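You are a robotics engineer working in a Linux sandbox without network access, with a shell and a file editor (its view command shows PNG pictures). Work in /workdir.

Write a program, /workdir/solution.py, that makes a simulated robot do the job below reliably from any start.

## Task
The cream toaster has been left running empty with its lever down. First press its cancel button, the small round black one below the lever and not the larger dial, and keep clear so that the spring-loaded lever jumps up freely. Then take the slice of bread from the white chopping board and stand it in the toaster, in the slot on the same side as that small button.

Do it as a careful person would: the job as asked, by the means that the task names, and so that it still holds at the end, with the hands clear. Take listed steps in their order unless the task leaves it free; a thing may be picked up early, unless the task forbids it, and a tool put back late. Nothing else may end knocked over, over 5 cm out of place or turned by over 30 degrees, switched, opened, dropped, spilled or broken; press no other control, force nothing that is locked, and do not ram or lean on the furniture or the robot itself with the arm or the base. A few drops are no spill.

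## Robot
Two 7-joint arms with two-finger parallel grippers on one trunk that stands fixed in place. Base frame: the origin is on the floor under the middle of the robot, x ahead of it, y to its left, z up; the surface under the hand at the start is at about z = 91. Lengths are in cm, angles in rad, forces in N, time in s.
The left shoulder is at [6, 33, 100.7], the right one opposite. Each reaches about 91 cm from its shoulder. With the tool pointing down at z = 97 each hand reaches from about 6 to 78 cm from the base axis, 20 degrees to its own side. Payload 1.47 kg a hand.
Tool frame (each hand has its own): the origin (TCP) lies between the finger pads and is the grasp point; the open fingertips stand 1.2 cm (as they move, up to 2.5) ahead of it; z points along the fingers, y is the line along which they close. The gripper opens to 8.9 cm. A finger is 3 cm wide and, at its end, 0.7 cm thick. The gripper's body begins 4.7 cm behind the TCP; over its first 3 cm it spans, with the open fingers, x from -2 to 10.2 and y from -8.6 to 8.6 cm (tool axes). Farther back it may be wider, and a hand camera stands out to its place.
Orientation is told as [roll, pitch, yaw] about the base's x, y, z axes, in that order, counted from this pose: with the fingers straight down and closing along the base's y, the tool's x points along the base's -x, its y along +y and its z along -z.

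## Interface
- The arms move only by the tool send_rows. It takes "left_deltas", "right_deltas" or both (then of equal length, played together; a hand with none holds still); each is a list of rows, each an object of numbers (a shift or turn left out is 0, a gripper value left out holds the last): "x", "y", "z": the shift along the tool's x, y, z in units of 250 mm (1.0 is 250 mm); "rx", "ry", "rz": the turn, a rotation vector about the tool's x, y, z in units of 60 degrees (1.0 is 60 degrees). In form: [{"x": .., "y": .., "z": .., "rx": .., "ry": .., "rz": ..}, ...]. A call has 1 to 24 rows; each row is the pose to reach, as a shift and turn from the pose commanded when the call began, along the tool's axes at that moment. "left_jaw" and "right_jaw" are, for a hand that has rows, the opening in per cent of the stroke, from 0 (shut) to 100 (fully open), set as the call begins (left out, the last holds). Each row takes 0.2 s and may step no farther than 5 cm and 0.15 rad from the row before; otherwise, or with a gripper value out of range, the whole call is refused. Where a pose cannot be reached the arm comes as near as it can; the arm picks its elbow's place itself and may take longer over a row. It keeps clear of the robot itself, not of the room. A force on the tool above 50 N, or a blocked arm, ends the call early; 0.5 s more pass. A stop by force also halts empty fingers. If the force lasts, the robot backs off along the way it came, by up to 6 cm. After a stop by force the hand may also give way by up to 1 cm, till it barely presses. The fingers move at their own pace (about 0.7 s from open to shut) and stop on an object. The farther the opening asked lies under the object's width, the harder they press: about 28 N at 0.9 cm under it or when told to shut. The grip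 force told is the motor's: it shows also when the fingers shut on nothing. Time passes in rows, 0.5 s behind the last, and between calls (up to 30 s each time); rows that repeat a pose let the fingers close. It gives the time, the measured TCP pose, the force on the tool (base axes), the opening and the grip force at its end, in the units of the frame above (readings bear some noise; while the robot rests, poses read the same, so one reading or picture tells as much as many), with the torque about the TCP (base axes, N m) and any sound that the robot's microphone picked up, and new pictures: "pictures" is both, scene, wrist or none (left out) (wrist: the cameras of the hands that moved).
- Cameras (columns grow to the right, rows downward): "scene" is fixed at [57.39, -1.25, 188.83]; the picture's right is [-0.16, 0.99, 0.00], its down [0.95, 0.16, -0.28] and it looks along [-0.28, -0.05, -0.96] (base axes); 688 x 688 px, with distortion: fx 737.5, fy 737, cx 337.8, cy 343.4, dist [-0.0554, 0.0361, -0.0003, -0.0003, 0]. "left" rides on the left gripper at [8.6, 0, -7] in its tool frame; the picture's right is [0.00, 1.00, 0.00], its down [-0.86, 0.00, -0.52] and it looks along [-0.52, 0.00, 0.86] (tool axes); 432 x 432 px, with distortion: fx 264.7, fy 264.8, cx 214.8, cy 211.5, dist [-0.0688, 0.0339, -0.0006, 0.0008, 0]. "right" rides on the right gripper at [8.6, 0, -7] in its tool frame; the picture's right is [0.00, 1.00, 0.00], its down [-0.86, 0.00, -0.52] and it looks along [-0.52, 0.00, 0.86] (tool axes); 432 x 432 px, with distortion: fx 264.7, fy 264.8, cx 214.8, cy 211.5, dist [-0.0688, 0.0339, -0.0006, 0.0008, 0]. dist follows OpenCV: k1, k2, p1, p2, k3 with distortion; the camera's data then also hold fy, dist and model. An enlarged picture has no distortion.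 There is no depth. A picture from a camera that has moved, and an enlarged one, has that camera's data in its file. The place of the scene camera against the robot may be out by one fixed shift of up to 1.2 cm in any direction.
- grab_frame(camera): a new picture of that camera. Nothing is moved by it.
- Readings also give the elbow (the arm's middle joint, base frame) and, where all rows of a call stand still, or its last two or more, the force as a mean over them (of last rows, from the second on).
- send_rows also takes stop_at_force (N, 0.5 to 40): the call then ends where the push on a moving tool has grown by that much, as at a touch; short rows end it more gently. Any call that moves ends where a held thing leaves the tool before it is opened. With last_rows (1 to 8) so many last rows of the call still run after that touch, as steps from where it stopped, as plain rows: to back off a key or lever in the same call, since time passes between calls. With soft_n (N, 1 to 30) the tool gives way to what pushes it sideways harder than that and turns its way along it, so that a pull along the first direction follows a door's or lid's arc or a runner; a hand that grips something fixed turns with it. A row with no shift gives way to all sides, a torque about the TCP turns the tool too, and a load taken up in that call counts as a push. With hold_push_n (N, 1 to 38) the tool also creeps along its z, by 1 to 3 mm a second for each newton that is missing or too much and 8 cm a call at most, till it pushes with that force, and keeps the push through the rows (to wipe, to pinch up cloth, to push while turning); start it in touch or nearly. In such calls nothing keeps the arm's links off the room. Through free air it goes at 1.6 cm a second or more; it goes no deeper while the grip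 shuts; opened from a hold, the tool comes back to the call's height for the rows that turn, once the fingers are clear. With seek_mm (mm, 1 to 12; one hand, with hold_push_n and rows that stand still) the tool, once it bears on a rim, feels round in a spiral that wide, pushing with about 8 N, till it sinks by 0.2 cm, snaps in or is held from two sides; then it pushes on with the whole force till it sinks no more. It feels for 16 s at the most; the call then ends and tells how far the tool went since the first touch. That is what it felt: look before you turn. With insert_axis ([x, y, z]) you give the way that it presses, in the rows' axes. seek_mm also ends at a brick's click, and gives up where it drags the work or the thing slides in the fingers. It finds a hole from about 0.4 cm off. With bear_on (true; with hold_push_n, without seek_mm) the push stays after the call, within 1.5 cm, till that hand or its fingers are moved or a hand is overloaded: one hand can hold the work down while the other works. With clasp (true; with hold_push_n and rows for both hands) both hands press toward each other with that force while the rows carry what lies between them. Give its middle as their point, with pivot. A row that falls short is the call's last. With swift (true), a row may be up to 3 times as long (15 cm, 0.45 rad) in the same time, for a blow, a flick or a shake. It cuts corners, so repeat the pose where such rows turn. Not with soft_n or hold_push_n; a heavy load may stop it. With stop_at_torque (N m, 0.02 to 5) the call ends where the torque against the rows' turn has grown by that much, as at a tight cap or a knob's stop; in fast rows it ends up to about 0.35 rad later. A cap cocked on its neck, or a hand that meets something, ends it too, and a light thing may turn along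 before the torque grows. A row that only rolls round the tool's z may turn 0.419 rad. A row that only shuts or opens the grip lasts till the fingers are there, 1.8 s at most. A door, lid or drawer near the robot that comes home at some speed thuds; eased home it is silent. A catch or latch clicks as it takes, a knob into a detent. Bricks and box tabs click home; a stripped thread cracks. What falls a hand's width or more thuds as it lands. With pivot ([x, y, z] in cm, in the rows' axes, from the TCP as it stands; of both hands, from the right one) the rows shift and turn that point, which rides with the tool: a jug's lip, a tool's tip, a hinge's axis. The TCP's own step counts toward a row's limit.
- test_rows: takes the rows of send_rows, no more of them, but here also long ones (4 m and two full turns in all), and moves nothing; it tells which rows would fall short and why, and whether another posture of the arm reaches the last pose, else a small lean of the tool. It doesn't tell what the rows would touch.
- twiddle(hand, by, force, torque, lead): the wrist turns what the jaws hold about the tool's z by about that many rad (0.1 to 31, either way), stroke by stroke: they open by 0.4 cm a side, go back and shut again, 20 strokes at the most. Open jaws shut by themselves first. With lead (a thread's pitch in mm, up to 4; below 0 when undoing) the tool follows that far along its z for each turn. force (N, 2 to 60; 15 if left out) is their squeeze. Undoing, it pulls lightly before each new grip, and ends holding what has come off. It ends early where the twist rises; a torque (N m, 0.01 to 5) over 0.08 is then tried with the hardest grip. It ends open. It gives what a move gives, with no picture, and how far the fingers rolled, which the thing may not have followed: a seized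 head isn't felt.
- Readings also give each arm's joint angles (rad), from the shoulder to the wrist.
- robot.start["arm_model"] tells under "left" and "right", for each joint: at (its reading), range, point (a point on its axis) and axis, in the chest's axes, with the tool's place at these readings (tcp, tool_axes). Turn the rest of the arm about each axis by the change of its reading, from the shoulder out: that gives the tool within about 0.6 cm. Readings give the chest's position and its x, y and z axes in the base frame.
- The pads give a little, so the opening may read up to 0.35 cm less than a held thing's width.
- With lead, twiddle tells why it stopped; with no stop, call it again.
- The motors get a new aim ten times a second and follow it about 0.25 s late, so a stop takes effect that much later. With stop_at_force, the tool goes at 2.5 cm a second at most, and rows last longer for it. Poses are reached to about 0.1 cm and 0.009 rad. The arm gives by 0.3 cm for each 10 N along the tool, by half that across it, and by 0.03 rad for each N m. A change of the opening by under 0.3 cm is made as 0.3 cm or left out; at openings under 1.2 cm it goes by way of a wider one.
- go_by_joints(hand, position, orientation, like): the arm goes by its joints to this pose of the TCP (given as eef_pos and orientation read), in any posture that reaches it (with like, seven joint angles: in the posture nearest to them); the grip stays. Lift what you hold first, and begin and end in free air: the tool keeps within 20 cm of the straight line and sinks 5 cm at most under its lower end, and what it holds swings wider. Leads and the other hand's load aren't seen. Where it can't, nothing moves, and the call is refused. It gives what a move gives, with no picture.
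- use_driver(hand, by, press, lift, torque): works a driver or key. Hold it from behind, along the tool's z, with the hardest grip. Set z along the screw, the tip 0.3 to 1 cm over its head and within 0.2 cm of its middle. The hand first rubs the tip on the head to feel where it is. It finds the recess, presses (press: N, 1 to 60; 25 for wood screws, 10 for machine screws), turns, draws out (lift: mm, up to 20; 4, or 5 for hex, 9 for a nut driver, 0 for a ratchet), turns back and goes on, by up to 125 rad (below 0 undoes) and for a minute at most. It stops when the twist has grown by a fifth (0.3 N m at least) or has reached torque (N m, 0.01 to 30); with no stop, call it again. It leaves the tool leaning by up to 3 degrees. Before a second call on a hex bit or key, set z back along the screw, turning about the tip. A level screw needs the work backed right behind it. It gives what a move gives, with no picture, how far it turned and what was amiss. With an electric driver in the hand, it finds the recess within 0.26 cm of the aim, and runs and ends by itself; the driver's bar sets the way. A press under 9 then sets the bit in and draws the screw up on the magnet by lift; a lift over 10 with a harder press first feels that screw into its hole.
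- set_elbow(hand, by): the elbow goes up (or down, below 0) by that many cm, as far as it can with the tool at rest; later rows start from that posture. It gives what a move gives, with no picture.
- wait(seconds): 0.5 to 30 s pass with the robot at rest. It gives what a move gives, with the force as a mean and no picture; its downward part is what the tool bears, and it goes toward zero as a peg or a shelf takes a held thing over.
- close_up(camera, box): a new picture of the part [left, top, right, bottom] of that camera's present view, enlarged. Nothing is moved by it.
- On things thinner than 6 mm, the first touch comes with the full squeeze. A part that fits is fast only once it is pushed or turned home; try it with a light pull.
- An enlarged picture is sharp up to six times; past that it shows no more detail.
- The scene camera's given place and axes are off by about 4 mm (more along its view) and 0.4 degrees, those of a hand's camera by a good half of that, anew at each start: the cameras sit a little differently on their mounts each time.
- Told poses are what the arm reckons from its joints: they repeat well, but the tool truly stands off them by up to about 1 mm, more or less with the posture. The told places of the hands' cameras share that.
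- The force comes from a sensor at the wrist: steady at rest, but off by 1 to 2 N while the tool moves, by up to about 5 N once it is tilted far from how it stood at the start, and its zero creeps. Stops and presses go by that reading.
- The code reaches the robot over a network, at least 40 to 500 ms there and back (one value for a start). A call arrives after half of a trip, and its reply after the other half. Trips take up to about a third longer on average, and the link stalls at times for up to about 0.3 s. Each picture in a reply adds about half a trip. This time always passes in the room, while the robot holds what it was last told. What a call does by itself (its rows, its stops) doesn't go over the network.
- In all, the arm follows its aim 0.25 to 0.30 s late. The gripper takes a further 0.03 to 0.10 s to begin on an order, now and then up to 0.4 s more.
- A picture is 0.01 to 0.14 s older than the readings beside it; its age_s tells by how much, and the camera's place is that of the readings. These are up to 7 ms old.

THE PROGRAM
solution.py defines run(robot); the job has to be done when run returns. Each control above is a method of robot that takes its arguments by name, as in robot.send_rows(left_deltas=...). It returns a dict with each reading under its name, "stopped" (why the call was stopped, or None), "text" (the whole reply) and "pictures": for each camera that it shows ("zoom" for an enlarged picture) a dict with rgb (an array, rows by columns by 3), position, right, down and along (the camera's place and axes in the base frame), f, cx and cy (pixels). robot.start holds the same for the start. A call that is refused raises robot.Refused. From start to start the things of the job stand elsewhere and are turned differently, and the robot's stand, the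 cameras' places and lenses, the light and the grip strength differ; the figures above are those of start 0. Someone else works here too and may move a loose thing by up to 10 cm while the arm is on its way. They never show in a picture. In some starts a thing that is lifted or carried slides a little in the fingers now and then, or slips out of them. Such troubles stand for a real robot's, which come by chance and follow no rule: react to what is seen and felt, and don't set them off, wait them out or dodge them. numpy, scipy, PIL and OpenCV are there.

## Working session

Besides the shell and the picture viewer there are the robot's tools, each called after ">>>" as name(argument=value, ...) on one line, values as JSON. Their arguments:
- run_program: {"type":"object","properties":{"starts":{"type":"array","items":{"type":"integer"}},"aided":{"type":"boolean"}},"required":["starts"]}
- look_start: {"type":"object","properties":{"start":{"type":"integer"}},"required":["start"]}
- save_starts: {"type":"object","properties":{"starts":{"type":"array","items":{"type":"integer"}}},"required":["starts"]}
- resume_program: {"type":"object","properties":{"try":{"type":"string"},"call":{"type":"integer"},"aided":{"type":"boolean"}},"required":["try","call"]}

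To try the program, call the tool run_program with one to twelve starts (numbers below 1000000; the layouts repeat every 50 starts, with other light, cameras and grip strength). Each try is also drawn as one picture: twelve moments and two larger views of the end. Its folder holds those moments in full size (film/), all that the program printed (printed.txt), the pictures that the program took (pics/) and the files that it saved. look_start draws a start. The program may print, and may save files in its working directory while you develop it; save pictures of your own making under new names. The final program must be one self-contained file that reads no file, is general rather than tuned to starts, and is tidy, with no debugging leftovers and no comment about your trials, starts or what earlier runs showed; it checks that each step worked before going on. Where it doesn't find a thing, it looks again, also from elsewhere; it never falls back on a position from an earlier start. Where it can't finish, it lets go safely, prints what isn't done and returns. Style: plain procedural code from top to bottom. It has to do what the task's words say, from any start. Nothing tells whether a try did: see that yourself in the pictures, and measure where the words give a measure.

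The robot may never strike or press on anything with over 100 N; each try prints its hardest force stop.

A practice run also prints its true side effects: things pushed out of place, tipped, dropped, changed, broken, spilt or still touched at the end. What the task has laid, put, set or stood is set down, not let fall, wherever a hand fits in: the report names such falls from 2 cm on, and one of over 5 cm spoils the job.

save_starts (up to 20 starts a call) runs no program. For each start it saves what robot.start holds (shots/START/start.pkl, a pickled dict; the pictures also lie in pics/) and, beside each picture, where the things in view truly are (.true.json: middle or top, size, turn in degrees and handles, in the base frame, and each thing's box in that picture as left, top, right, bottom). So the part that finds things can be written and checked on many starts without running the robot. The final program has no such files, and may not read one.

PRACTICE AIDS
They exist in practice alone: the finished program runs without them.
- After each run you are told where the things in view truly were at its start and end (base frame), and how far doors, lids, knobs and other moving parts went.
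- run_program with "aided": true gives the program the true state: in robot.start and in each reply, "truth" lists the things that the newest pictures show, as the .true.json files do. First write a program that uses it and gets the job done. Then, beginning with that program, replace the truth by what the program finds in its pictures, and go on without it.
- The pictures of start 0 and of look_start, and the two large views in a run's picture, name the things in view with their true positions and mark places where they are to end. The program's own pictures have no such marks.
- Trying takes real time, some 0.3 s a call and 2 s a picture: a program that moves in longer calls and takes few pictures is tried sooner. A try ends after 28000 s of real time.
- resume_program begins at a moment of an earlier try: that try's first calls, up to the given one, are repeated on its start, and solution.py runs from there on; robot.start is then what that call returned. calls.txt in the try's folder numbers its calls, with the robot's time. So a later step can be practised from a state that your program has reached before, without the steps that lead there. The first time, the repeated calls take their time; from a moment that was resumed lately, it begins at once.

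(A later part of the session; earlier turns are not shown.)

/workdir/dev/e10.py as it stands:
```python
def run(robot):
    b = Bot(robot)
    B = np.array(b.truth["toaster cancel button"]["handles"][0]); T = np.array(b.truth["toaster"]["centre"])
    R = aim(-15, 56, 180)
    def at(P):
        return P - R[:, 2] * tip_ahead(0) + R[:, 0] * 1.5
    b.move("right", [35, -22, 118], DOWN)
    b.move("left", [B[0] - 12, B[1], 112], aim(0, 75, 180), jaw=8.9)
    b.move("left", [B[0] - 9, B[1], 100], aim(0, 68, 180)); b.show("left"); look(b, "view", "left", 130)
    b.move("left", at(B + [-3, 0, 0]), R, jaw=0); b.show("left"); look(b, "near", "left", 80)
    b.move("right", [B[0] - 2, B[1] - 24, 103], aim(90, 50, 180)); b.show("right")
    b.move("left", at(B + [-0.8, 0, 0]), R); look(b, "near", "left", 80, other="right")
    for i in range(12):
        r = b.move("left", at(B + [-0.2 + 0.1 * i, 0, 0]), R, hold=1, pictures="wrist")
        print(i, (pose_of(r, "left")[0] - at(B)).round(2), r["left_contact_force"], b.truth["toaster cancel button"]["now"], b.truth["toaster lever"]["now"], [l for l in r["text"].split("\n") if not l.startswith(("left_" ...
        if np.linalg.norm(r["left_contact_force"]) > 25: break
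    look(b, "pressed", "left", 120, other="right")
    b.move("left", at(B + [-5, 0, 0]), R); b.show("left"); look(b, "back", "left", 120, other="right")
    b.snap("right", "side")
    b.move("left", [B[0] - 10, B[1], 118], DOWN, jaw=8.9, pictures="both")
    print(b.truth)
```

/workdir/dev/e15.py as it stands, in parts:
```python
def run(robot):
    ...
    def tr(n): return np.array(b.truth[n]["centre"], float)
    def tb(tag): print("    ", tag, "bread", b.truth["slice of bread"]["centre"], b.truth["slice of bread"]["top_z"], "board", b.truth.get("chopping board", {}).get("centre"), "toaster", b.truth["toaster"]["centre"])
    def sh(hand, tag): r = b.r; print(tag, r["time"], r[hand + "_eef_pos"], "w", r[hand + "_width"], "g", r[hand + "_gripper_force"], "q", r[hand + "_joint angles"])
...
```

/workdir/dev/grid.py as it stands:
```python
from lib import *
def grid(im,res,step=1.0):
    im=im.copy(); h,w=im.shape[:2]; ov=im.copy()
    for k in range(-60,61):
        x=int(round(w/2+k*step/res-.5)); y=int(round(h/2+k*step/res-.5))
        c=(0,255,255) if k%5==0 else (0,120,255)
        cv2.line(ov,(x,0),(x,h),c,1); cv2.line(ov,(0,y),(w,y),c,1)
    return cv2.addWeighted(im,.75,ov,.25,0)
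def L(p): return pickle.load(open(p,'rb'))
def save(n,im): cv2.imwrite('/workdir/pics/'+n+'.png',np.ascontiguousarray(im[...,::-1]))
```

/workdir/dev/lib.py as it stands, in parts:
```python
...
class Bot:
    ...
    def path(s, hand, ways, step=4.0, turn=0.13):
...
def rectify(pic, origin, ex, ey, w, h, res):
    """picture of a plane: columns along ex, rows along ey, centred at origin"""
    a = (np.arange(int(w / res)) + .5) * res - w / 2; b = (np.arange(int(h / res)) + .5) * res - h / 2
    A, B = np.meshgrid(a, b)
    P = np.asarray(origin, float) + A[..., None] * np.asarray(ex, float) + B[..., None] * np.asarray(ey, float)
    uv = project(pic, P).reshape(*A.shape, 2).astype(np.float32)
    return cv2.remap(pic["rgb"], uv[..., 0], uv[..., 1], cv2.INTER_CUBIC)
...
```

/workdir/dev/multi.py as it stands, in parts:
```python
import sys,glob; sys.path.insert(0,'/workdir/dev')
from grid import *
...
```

View /workdir/pics/b.png

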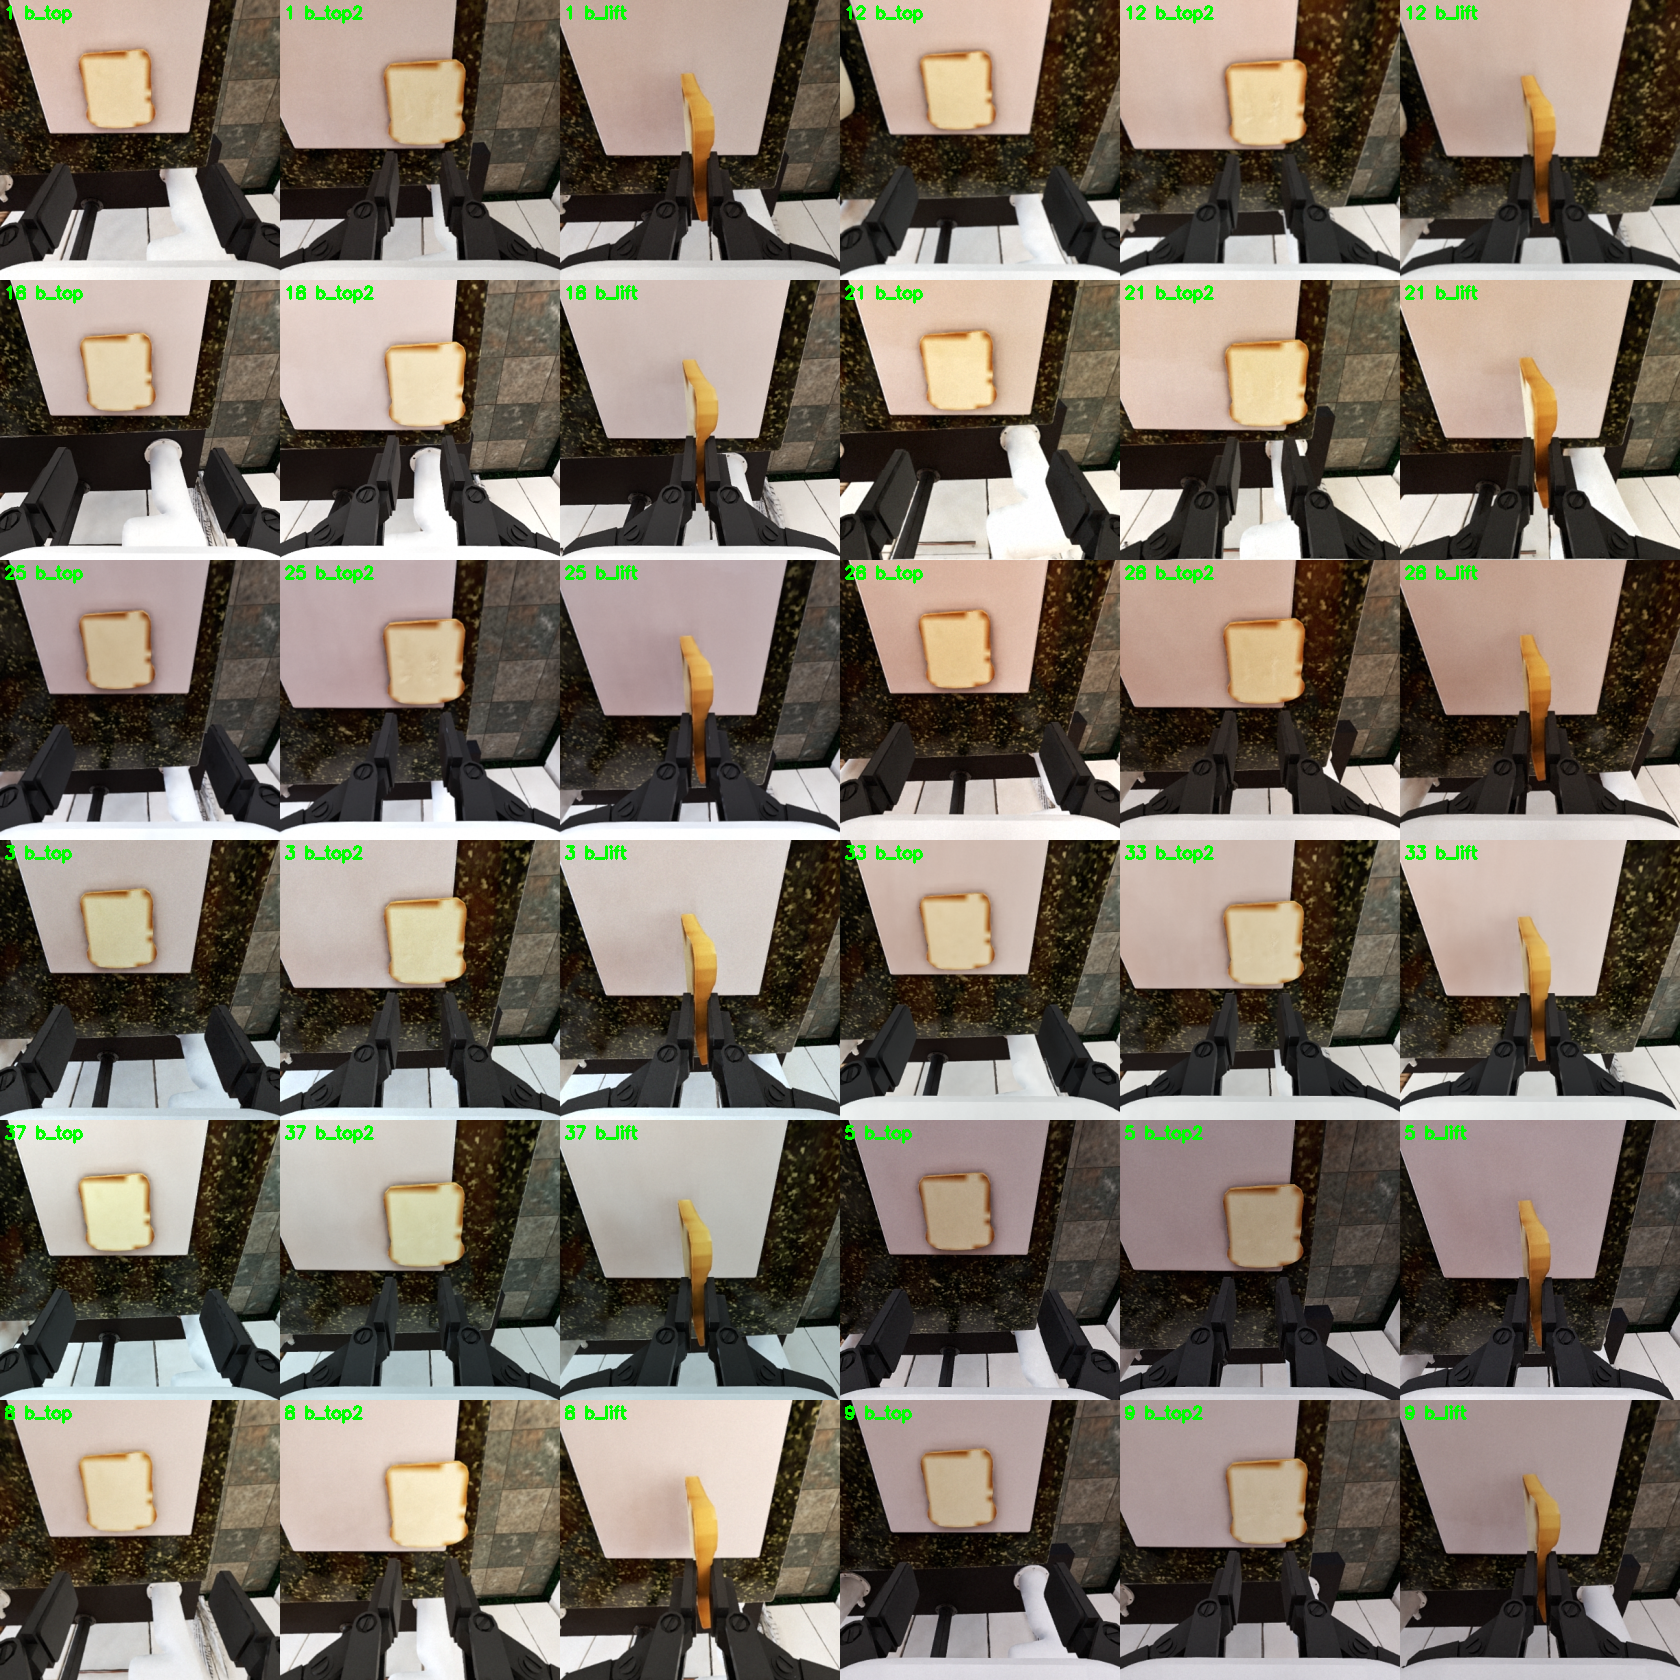

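View /workdir/pics/a.png

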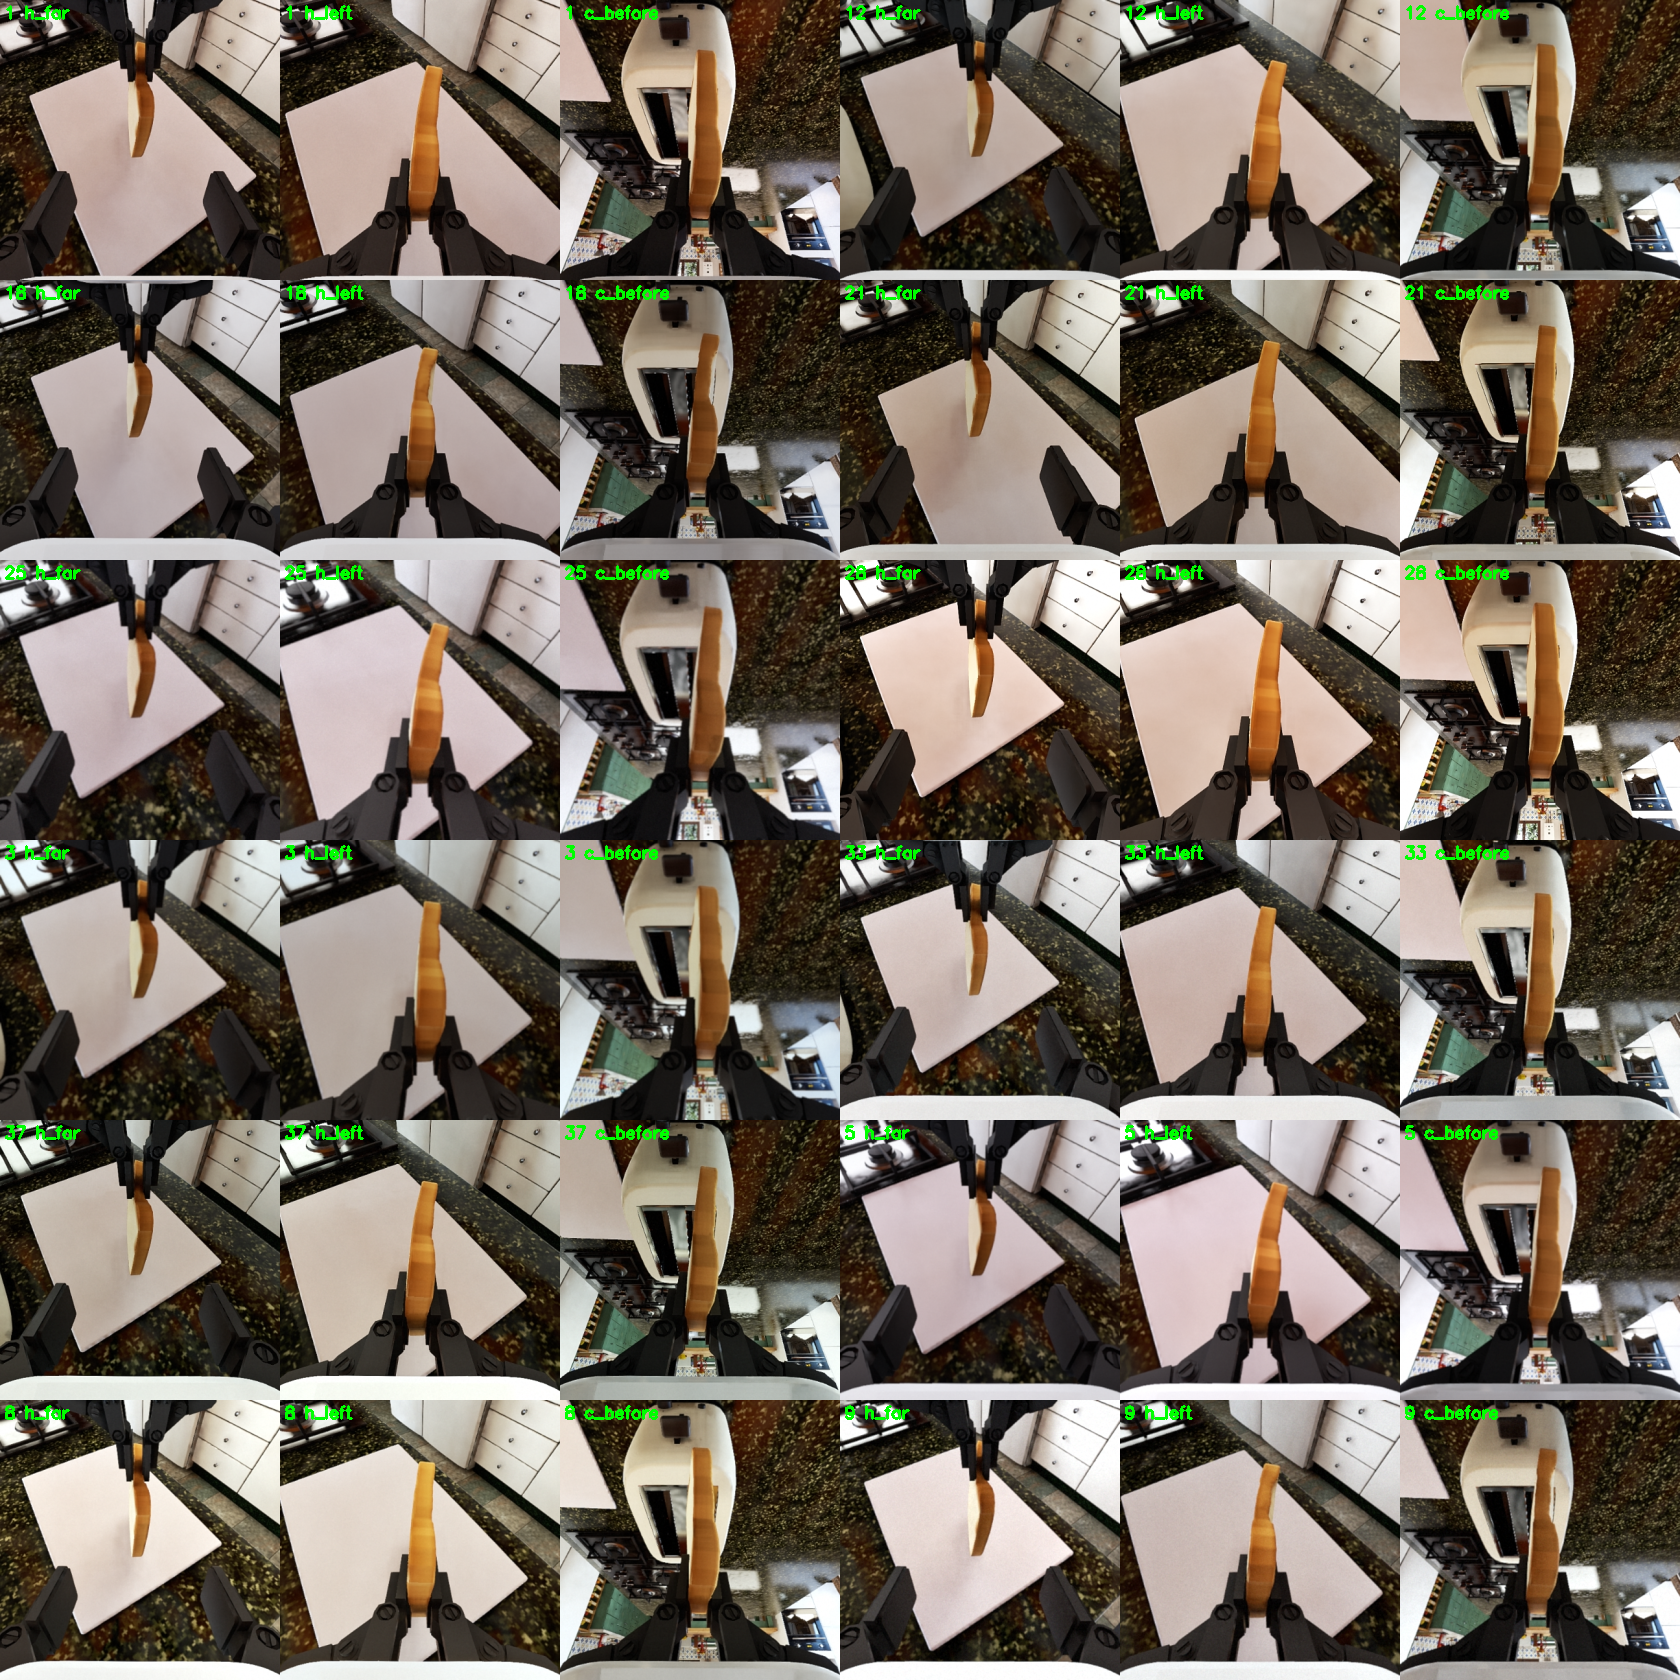

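```bash
cd /workdir; python3 - <<'E'
import sys,glob; sys.path.insert(0,'dev')
from grid import *
rows=[]
for s in (1,12,21,5):
    row=[]
    for n in ('t_top','t_top2','c_before','c_over','c_in1','scene2'):
        d=L(f'runs/019_start{s}/{n}.pkl'); T=d['truth']['toaster']['centre']
        im=rectify(d['pic'],[T[0],T[1],110],[0,-1,0],[-1,0,0],18,26,0.065)
        row.append(im)
    rows.append(np.hstack(row))
save('a',np.vstack(rows))
E
```

```text
(no output)
```

View /workdir/pics/a.png

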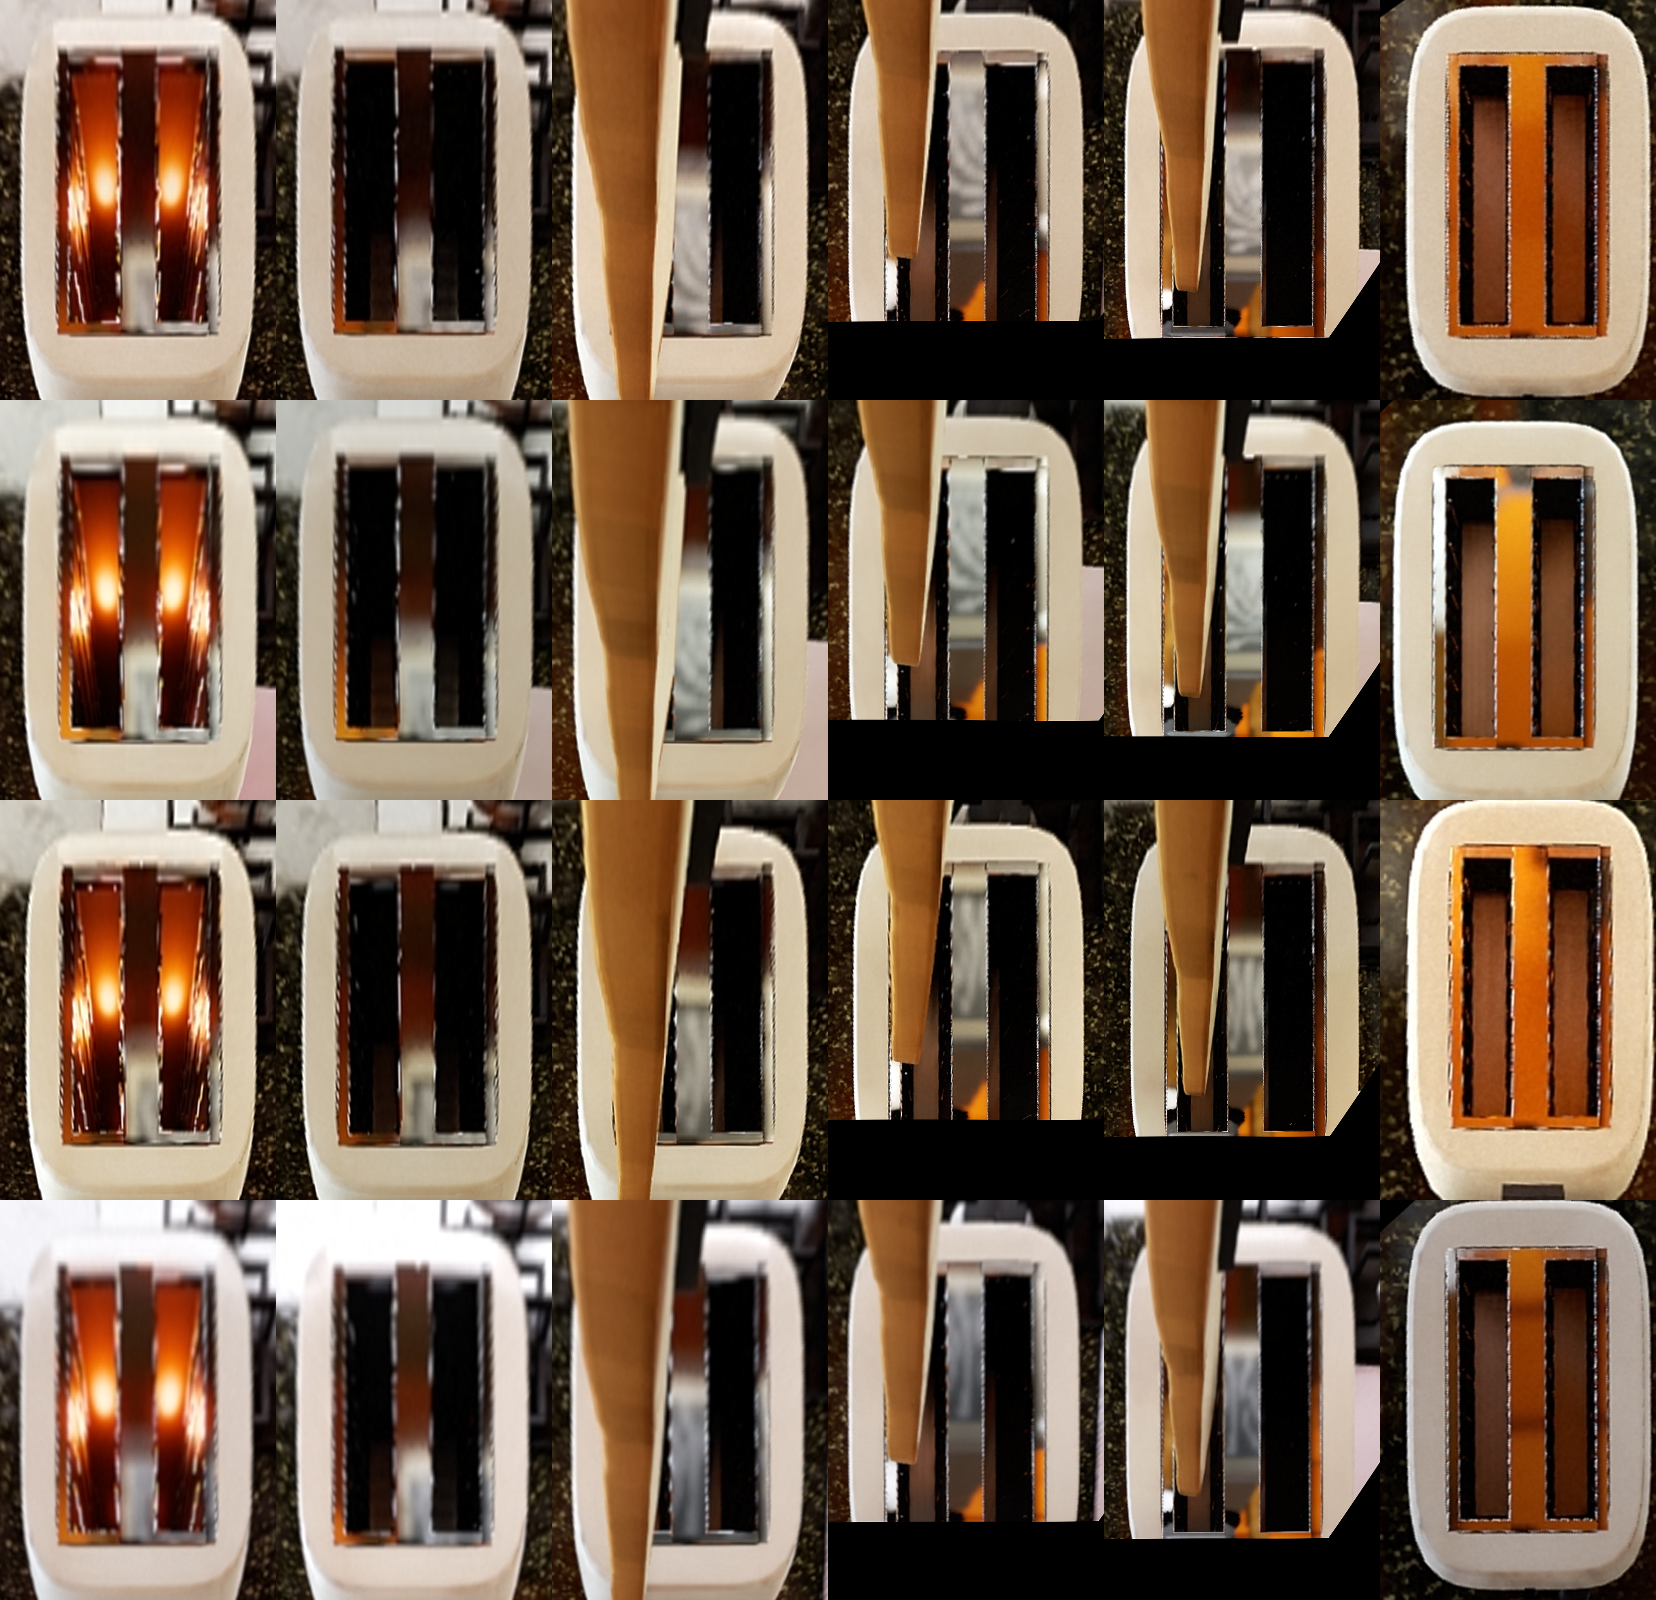

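```bash
cd /workdir; mkdir -p src; cat > src/a_geo.py <<'E'
"""Cancel the running toaster, then stand the slice of bread in the slot on the cancel button's side.

Lengths are in cm and angles in degrees. The left hand presses the button. The right hand draws the
slice over the board's edge, pinches it there and passes it to the left hand, which stands it in the slot.
"""
import cv2
import numpy as np
from scipy.spatial.transform import Rotation

UP = np.array([0.0, 0.0, 1.0])
DOWN = np.diag([-1.0, 1.0, -1.0])
STROKE = 8.89

COUNTER_Z = 91.0
BOARD_Z = COUNTER_Z + 0.9
BOARD_SIZE = (35.0, 25.0)
SLICE_Z = BOARD_Z + 1.3
SLICE_AREA = 105.0
TOASTER_Z = COUNTER_Z + 19.0
FRAME_SIZE = (18.3, 10.3)       # the metal frame round both slots
SLOT_OFFSET = 2.8               # from the toaster's middle to a slot's
PANEL_OFFSET = 13.9             # from the toaster's middle to the face of its controls
CARRIAGE_Z = COUNTER_Z + 12.0   # what the slice stands on while the lever is up


class GiveUp(Exception):
    """A step cannot be completed."""


# ---------------------------------------------------------------- geometry

def heading(yaw):
    return np.array([np.cos(np.radians(yaw)), np.sin(np.radians(yaw)), 0.0])


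def wrap(angle, period):
    return (angle + period / 2) % period - period / 2


def at_height(point, z):
    return np.array([point[0], point[1], z])


def aim(yaw, dip, roll=0.0):
    """Tool axes with the fingers toward yaw and dipped; the camera is on top at roll 0, on the right at 90."""
    sin, cos = np.sin(np.radians(dip)), np.cos(np.radians(dip))
    z = heading(yaw) * cos - UP * sin
    x = heading(yaw) * sin + UP * cos
    return np.column_stack([x, np.cross(z, x), z]) @ Rotation.from_euler("z", roll, degrees=True).as_matrix()


def tip_ahead(width):
    """How far the fingertips stand ahead of the TCP at this opening."""
    return np.sqrt(5.5 ** 2 - (width / 2 - 0.9) ** 2) - 3.0


def tips_at(point, axes, width):
    """The pose that has the middle between the fingertips at point."""
    return point - axes[:, 2] * tip_ahead(width), axes


def hook_at(point, yaw, dip, width):
    """The pose, with one finger above the other, that has the lower pad's front edge at point."""
    across = heading(yaw) * np.sin(np.radians(dip)) + UP * np.cos(np.radians(dip))
    return tips_at(point + across * width / 2, aim(yaw, dip, 90), width)


def project(pic, points):
    """Pixels of points in the base frame; far outside the picture for those that the camera cannot see."""
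    local = (np.asarray(points, float) - pic["position"]) @ np.array([pic["right"], pic["down"], pic["along"]]).T
    depth = np.maximum(local[..., 2], 1e-3)
    x, y = local[..., 0] / depth, local[..., 1] / depth
    r2 = np.minimum(x * x + y * y, 4.0)
    k1, k2, p1, p2, k3 = np.zeros(5) if pic.get("dist") is None else pic["dist"]
    gain = 1 + k1 * r2 + k2 * r2 ** 2 + k3 * r2 ** 3
    column = pic["f"] * (x * gain + 2 * p1 * x * y + p2 * (r2 + 2 * x * x)) + pic["cx"]
    row = pic.get("fy", pic["f"]) * (y * gain + p1 * (r2 + 2 * y * y) + 2 * p2 * x * y) + pic["cy"]
    return np.where((r2 < 4.0)[..., None], np.stack([column, row], -1), -100.0)


def colours_at(pic, points):
    """The picture's colours at a grid of points, and which of them lie inside the picture."""
    pixels = project(pic, points).astype(np.float32)
    rgb = cv2.remap(pic["rgb"].astype(np.float32), pixels[..., 0], pixels[..., 1], cv2.INTER_LINEAR)
    seen = ((pixels >= 1) & (pixels <= np.array(pic["rgb"].shape[1::-1]) - 2)).all(-1)
    return rgb, seen


def plane_grid(centre, first, second, half_first, half_second, cell):
    """A grid of points about centre: its rows step along first, its columns along second."""
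    a = np.arange(-half_first, half_first + cell / 2, cell)[:, None, None]
    b = np.arange(-half_second, half_second + cell / 2, cell)[None, :, None]
    return np.asarray(centre, float) + a * first + b * second

E
cat > src/b_see.py <<'E'

# ---------------------------------------------------------------- seeing

def search_rectangle(pic, centre, reach, size, pale_inside):
    """Where, on the level plane through centre, a rectangle's outline best parts an even pale area from a darker one."""
    cell = 0.4
    grid = plane_grid(centre, heading(0), heading(90), reach + size[0] / 2, reach + size[0] / 2, cell)
    rgb, seen = colours_at(pic, grid)
    pale, seen = rgb.min(-1) * seen, seen.astype(np.float32)
    span = cell * np.ceil((np.hypot(*size) / 2 + 2) / cell)
    patch = plane_grid(np.zeros(3), heading(0), heading(90), span, span, cell)

    def mean_over(image, area):
        kernel = (area / area.sum()).astype(np.float32)
        share = cv2.filter2D(seen, -1, kernel, borderType=cv2.BORDER_CONSTANT)
        return cv2.filter2D(image, -1, kernel, borderType=cv2.BORDER_CONSTANT) / np.maximum(share, 0.05), share

    best = (0.0, None, None)
    for yaw in np.arange(-90, 90, 4):
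        out = np.maximum(np.abs(patch @ heading(yaw)) - size[0] / 2, np.abs(patch @ heading(yaw + 90)) - size[1] / 2)
        inner, outer = (out < -0.2) & (out > (-1.6 if pale_inside else -size[1])), (out > 0.2) & (out < 1.6)
        light_area, dark_area = (inner, outer) if pale_inside else (outer, inner)
        light, share = mean_over(pale, light_area)
        spread = np.sqrt(np.maximum(mean_over(pale ** 2, light_area)[0] - light ** 2, 0))
        score = (light - mean_over(pale, dark_area)[0] - 0.5 * spread) / (light + 40) * np.minimum(share / 0.6, 1)
        index = np.unravel_index(score.argmax(), score.shape)
        if score[index] > best[0]:
            best = (float(score[index]), grid[index], float(yaw))
    return best


def fit_rectangle(pic, centre, yaw, size, pale_inside):
    """Refine a rectangle by where the pale area ends along its sides; also gives the share of its outline found."""
    drop = 0.45 if pale_inside else 0.2
    found = 0.0
    for leeway in (1.4, 0.9, 0.6):
        terms, offsets, tried = [], [], 0
        steps = np.arange(-leeway, leeway, 0.04) * (1 if pale_inside else -1)
        for side in range(4):
            normal, along = heading(yaw + 90 * side), heading(yaw + 90 * side + 90)
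            places = np.arange(-size[1 - side % 2] / 2 + 1, size[1 - side % 2] / 2 - 0.9, 0.4)
            start = centre + normal * size[side % 2] / 2
            rgb, seen = colours_at(pic, start + places[:, None, None] * along + steps[None, :, None] * normal)
            rgb = cv2.blur(rgb, (1, 3))
            pale = rgb[:, :5].mean(1, keepdims=True) + 1
            darker = (rgb / pale).min(-1) < 1 - drop
            usable = seen.all(1) & darker.any(1) & ~darker[:, :6].any(1) & (pale.min((1, 2)) > 50)
            tried += len(places)
            for place, index in zip(places[usable], darker.argmax(1)[usable]):
                terms.append([normal[0], normal[1], -place, 1.0])
                offsets.append(steps[index])
        if len(offsets) < 20:
            return centre, yaw, 0.0
        terms, offsets = np.array(terms), np.array(offsets)
        weight = np.ones(len(offsets))
        for scale in (1.0, 0.5, 0.3, 0.2, 0.15, 0.15):
            normal_matrix = terms.T @ (terms * weight[:, None]) + np.diag([0.3, 0.3, 3.0, 3.0])
            change = np.linalg.solve(normal_matrix, terms.T @ (offsets * weight))
            weight = 1 / (1 + ((offsets - terms @ change) / scale) ** 2) ** 2
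        centre, yaw = centre + [change[0], change[1], 0], yaw + np.degrees(change[2])
        found = (np.abs(offsets - terms @ change) < 0.25).sum() / tried
    return centre, yaw, found


def find_toaster(pic, near, reach):
    """The middle of the toaster's top and the direction in which its slots run away from the robot, or None."""
    score, centre, yaw = search_rectangle(pic, at_height(near, TOASTER_Z), reach, FRAME_SIZE, False)
    if score < 0.3:
        return None
    centre, yaw, found = fit_rectangle(pic, centre, yaw, FRAME_SIZE, False)
    return {"centre": centre, "yaw": wrap(yaw, 180), "score": score, "found": found} if found > 0.45 else None


def find_board(pic, near, reach):
    """The middle of the board's top and the direction of its long side, or None."""
    score, centre, yaw = search_rectangle(pic, at_height(near, BOARD_Z), reach, BOARD_SIZE, True)
    if score < 0.3:
        return None
    centre, yaw, found = fit_rectangle(pic, centre, yaw, BOARD_SIZE, True)
    return {"centre": centre, "yaw": wrap(yaw, 180), "score": score, "found": found} if found > 0.3 else None

E
cat > dev/t1.py <<'E'
import sys,glob,pickle,json,time; sys.path.insert(0,'/workdir/dev')
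exec(open('/workdir/src/a_geo.py').read()+open('/workdir/src/b_see.py').read())
def L(p): return pickle.load(open(p,'rb'))
def rep(f,t,yaw):
    if f is None: return 'NONE'.ljust(40)
    return '%6.2f %6.2f %5.1f s%.2f f%.2f      '%(*(f['centre'][:2]-np.array(t[:2])),f['yaw']-yaw,f['score'],f['found'])
E
cat > dev/t2.py <<'E'
exec(open('/workdir/dev/t1.py').read())
for s in range(40):
    r=L(f'/workdir/shots/{s}/start.pkl'); T={t['name']:t for t in json.load(open(f'/workdir/shots/{s}/pics/000_scene.true.json'))['things']}
    t0=time.time(); pic=r['pictures']['scene']
    print(s,'T',rep(find_toaster(pic,[55,0],45),T['toaster']['centre'],0),'B',rep(find_board(pic,[55,0],45),T['chopping board']['centre'],-3),round(time.time()-t0,1))
E
python3 dev/t2.py
```

```text
0 T  -0.97  -0.10   0.5 s0.66 f1.00       B  -0.81  -0.80   0.7 s0.47 f0.82       1.9
1 T   0.29  -0.60  -0.1 s0.70 f1.00       B   0.39  -0.61  -0.2 s0.59 f0.93       1.9
2 T  -0.97  -0.11   0.2 s0.60 f1.00       B  -0.96  -0.35   0.3 s0.67 f0.94       1.9
3 T  -0.08  -0.83   0.2 s0.51 f1.00       B   0.14  -0.81   0.3 s0.71 f1.00       1.8
4 T   0.19  -0.28  -0.5 s0.62 f1.00       B   0.15  -0.23  -0.7 s0.65 f1.00       1.8Traceback (most recent call last):
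  File "/workdir/dev/t2.py", line 5, in <module>
    print(s,'T',rep(find_toaster(pic,[55,0],45),T['toaster']['centre'],0),'B',rep(find_board(pic,[55,0],45),T['chopping board']['centre'],-3),round(time.time()-t0,1))
                                                                                                            ~^^^^^^^^^^^^^^^^^^
KeyError: 'chopping board'
```

```bash
cd /workdir; cat >> dev/t1.py <<'E'
def truth(s):
    T={}
    for f in glob.glob(f'/workdir/shots/{s}/pics/*.true.json'):
        T.update({t['name']:t for t in json.load(open(f))['things']})
    if 'chopping board' not in T and 'slice of bread' in T: T['chopping board']={'centre':np.array(T['slice of bread']['centre'])+[9.9,0,0]}
    return T
R19=(1,3,5,8,9,12,18,21,25,28,33,37)
E
cat > dev/t2.py <<'E'
exec(open('/workdir/dev/t1.py').read())
for s in range(40):
    r=L(f'/workdir/shots/{s}/start.pkl'); T=truth(s); pic=r['pictures']['scene']
    print(s,'T',rep(find_toaster(pic,[55,0],45),T['toaster']['centre'],0),'B',rep(find_board(pic,[55,0],45),T['chopping board']['centre'],-3))
for s in R19:
    o=''
    for n in ('t_top','t_top2','c_before'):
        d=L(f'/workdir/runs/019_start{s}/{n}.pkl'); c=d['truth']['toaster']['centre']; o+=rep(find_toaster(d['pic'],c,14),c,0)
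    for n in ('b_top','b_top2'):
        d=L(f'/workdir/runs/019_start{s}/{n}.pkl'); c=d['truth']['chopping board']['centre']; o+=rep(find_board(d['pic'],c,14),c,-3)
    print(s,o.replace('     ',' '))
E
python3 dev/t2.py
```

```text
0 T  -0.97  -0.10   0.5 s0.66 f1.00       B  -0.81  -0.80   0.7 s0.47 f0.82      
1 T   0.29  -0.60  -0.1 s0.70 f1.00       B   0.39  -0.61  -0.2 s0.59 f0.93      
2 T  -0.97  -0.11   0.2 s0.60 f1.00       B  -0.96  -0.35   0.3 s0.67 f0.94      
3 T  -0.08  -0.83   0.2 s0.51 f1.00       B   0.14  -0.81   0.3 s0.71 f1.00      
4 T   0.19  -0.28  -0.5 s0.62 f1.00       B   0.15  -0.23  -0.7 s0.65 f1.00      
5 T   0.66  -0.58   0.3 s0.66 f0.99       B   0.86  -0.84   0.3 s0.66 f0.83      
6 T   0.66  -0.69   0.1 s0.57 f1.00       B   0.86  -0.78   0.1 s0.68 f0.95      
7 T  -0.86  -0.05   0.2 s0.64 f1.00       B  -0.77  -0.30   0.2 s0.49 f0.79      
8 T   0.73  -0.62   0.1 s0.59 f1.00       B   0.71  -0.72   0.2 s0.61 f0.93      
9 T   0.30  -0.14  -0.1 s0.61 f1.00       B   0.37   0.11  -0.1 s0.70 f1.00      
10 T  -0.80   0.54   0.3 s0.62 f1.00       B  -0.63   0.35   0.3 s0.71 f1.00      
11 T   0.62  -1.06  -0.1 s0.55 f1.00       B   0.55  -1.16  -0.1 s0.64 f1.00      
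12 T  -0.51   0.30  -0.0 s0.47 f0.98       B  -0.72   0.26   0.1 s0.69 f1.00      
13 T   1.13   0.07  -0.2 s0.51 f1.00       B   1.04   0.21  -0.2 s0.69 f0.90      
14 T   0.08   0.28   0.0 s0.59 f1.00       B  -0.05   0.28  -0.1 s0.60 f0.93      
15 T  -0.66  -0.48  -0.4 s0.61 f1.00       B  -0.94  -0.55  -0.3 s0.69 f0.93      
16 T  -0.76   0.20   0.0 s0.56 f0.93       B  -0.91   0.15  -0.1 s0.45 f0.81      
17 T  -1.61   1.38   0.4 s0.61 f1.00       B  -1.62   1.44   0.4 s0.69 f1.00      
18 T   0.32   0.18   0.2 s0.59 f1.00       B   0.36  -0.10   0.1 s0.60 f0.91      
19 T  -0.88  -0.27  -0.1 s0.47 f1.00       B  -1.10  -0.35  -0.0 s0.67 f0.73      
20 T  -0.55  -0.39  -0.1 s0.54 f1.00       B  -0.54  -0.47   0.1 s0.53 f0.84      
21 T   0.83  -0.80  -0.0 s0.67 f1.00       B   0.87  -0.83  -0.2 s0.48 f0.77      
22 T   0.18  -1.84   0.1 s0.55 f1.00       B   0.14  -2.34   0.1 s0.65 f0.96      
23 T  -0.77   0.24  -0.3 s0.66 f1.00       B  -1.11  -0.09  -0.3 s0.49 f0.85      
24 T   0.09  -0.18  -0.1 s0.58 f1.00       B  -0.17  -0.13  -0.1 s0.48 f0.79      
25 T  -0.86   0.72   0.2 s0.60 f1.00       B  -0.83   0.69   0.3 s0.69 f1.00      
26 T   0.53   0.03  -0.6 s0.59 f1.00       B   0.04   0.04  -0.5 s0.60 f0.85      
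27 T  -0.03   0.63   0.1 s0.58 f1.00       B   0.02   0.63   0.3 s0.70 f0.99      
28 T  -1.23  -0.15   0.5 s0.47 f1.00       B  -1.11  -0.35   0.6 s0.67 f1.00      
29 T   1.61   0.27   0.1 s0.61 f1.00       B   1.64   0.02   0.1 s0.63 f0.60      
30 T  -0.87  -1.40  -0.1 s0.69 f1.00       B  -1.07  -1.50   0.0 s0.70 f0.80      
31 T   0.25  -0.34  -0.0 s0.62 f1.00       B   0.16  -0.18   0.2 s0.70 f0.86      
32 T   1.24  -0.44   0.0 s0.46 f0.71       B   1.38  -1.01  -0.1 s0.58 f0.82      
33 T   0.42  -0.49   0.1 s0.71 f1.00       B   0.54  -0.27   0.2 s0.70 f1.00      
34 T   0.07   0.06   0.2 s0.62 f1.00       B  -0.01   0.38   0.2 s0.60 f1.00      
35 T  -0.34  -0.68  -0.1 s0.59 f1.00       B  -0.55  -0.77  -0.1 s0.62 f0.96      
36 T   1.24  -0.22  -0.0 s0.64 f1.00       B   1.22  -0.34  -0.0 s0.61 f1.00      
37 T   0.14  -0.28  -0.1 s0.59 f1.00       B  -0.02  -0.21   0.0 s0.50 f0.82      
38 T   0.54  -0.27   0.1 s0.59 f0.94       B   0.50  -0.20  -0.1 s0.45 f0.78      
39 T   0.84  -0.16  -0.0 s0.70 f0.98       B   0.74  -0.57  -0.1 s0.49 f0.80      
1   0.51   0.02  -0.0 s0.58 f1.00    0.53   0.02  -0.1 s0.65 f1.00  NONE          0.30   0.07   0.3 s0.62 f0.52  NONE        
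3   0.14   0.37  -0.2 s0.56 f1.00    0.12   0.40  -0.1 s0.64 f0.97  NONE          0.32  -0.12  -0.2 s0.59 f0.52  NONE        
5  -0.35   0.14  -0.0 s0.55 f0.90   -0.35   0.12   0.0 s0.64 f0.90  NONE         -0.00   0.22  -0.2 s0.55 f0.53  NONE        
8  -0.50  -0.07  -0.2 s0.60 f0.99   -0.50  -0.09  -0.2 s0.69 f0.99  NONE          0.05  -0.04   0.3 s0.62 f0.53  NONE        
9  -0.17  -0.26  -0.2 s0.60 f1.00   -0.18  -0.24  -0.3 s0.70 f1.00   -0.01  -0.26  -0.4 s0.40 f0.66    0.45  -0.30  -0.1 s0.55 f0.52  NONE        
12   0.01  -0.11  -0.2 s0.58 f1.00    0.06  -0.09  -0.2 s0.62 f1.00  NONE          0.12   0.04  -0.1 s0.60 f0.53  NONE        
18  -0.03  -0.22  -0.3 s0.59 f0.97   -0.15  -0.20  -0.3 s0.68 f1.00    0.17  -0.16  -0.3 s0.44 f0.67   -0.15   0.07  -0.0 s0.60 f0.53  NONE        
21  -0.31  -0.16   0.1 s0.60 f1.00   -0.39  -0.16   0.1 s0.67 f1.00   -0.25  -0.21  -0.0 s0.39 f0.63    0.18  -0.12  -0.0 s0.63 f0.53  NONE        
25   0.42  -0.14  -0.3 s0.55 f1.00    0.47  -0.11  -0.5 s0.66 f0.97  NONE          0.24   0.21   0.0 s0.56 f0.52  NONE        
28   0.16   0.19   0.1 s0.55 f1.00    0.21   0.19   0.1 s0.63 f1.00  NONE          0.21   0.12   0.1 s0.55 f0.52  NONE        
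33  -0.17  -0.43  -0.3 s0.56 f0.98   -0.38  -0.43  -0.3 s0.64 f0.96  NONE         -0.03   0.09   0.0 s0.56 f0.53  NONE        
37  -0.39  -0.08  -0.1 s0.57 f0.98   -0.42  -0.09  -0.1 s0.64 f0.98  NONE         -0.06   0.18   0.1 s0.58 f0.53  NONE        
```

```bash
cd /workdir; cat > dev/t3.py <<'E'
exec(open('/workdir/dev/t1.py').read())
def pose(r,h): return np.array(r[h+'_eef_pos']), Rotation.from_euler('xyz',r[h+'_orientation']).as_matrix()@DOWN
ims=[]
for s in R19:
    d=L(f'/workdir/runs/019_start{s}/t_top2.pkl'); c=d['truth']['toaster']['centre']; e=find_toaster(d['pic'],c,5)['centre']-c
    d=L(f'/workdir/runs/019_start{s}/h_left.pkl'); p,R=pose(d['r'],'left'); pic=d['pic']
    g=plane_grid(p+R[:,0]*1.5+R[:,2]*0.5,-R[:,2],R[:,1],3,4,0.02)
    rgb,seen=colours_at(pic,g); ims.append(rgb.astype(np.uint8))
    dark=(rgb.max(-1)<90).astype(float)
    mids=[]
    for row in dark[70:140:5]:
        i=np.nonzero(row)[0]
        if len(i): mids.append((i[0]+i[-1])/2*0.02-4)
    print(s,'toaster err y %.2f'%e[1],'finger mid %.2f'%np.median(mids),'sd %.2f'%np.std(mids), np.round(R.T@(pic['position']-p),2))
cv2.imwrite('/workdir/pics/a.png',np.vstack([np.hstack(ims[i:i+4]) for i in (0,4,8)])[...,::-1])
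E
python3 dev/t3.py
```

```text
1 toaster err y 0.02 finger mid -0.93 sd 0.41 [ 8.56 -0.01 -7.08]
3 toaster err y 0.40 finger mid -0.61 sd 0.01 [ 8.57 -0.   -7.01]
5 toaster err y 0.12 finger mid -0.86 sd 0.01 [ 8.57 -0.   -7.08]
8 toaster err y -0.09 finger mid -0.02 sd 0.45 [ 8.58  0.   -7.03]
9 toaster err y -0.24 finger mid -1.07 sd 0.43 [ 8.53  0.01 -7.05]
12 toaster err y -0.09 finger mid -0.92 sd 0.40 [ 8.56  0.05 -7.03]
18 toaster err y -0.20 finger mid -0.13 sd 0.45 [ 8.58  0.01 -7.04]
21 toaster err y -0.16 finger mid -1.14 sd 0.47 [ 8.57  0.01 -7.06]
25 toaster err y -0.11 finger mid -0.85 sd 0.01 [ 8.57  0.03 -7.03]
28 toaster err y 0.19 finger mid -0.95 sd 0.45 [ 8.59 -0.03 -7.  ]
33 toaster err y -0.43 finger mid -0.28 sd 0.00 [ 8.55  0.01 -7.04]
37 toaster err y -0.09 finger mid -0.18 sd 0.01 [ 8.54 -0.   -7.02]
```

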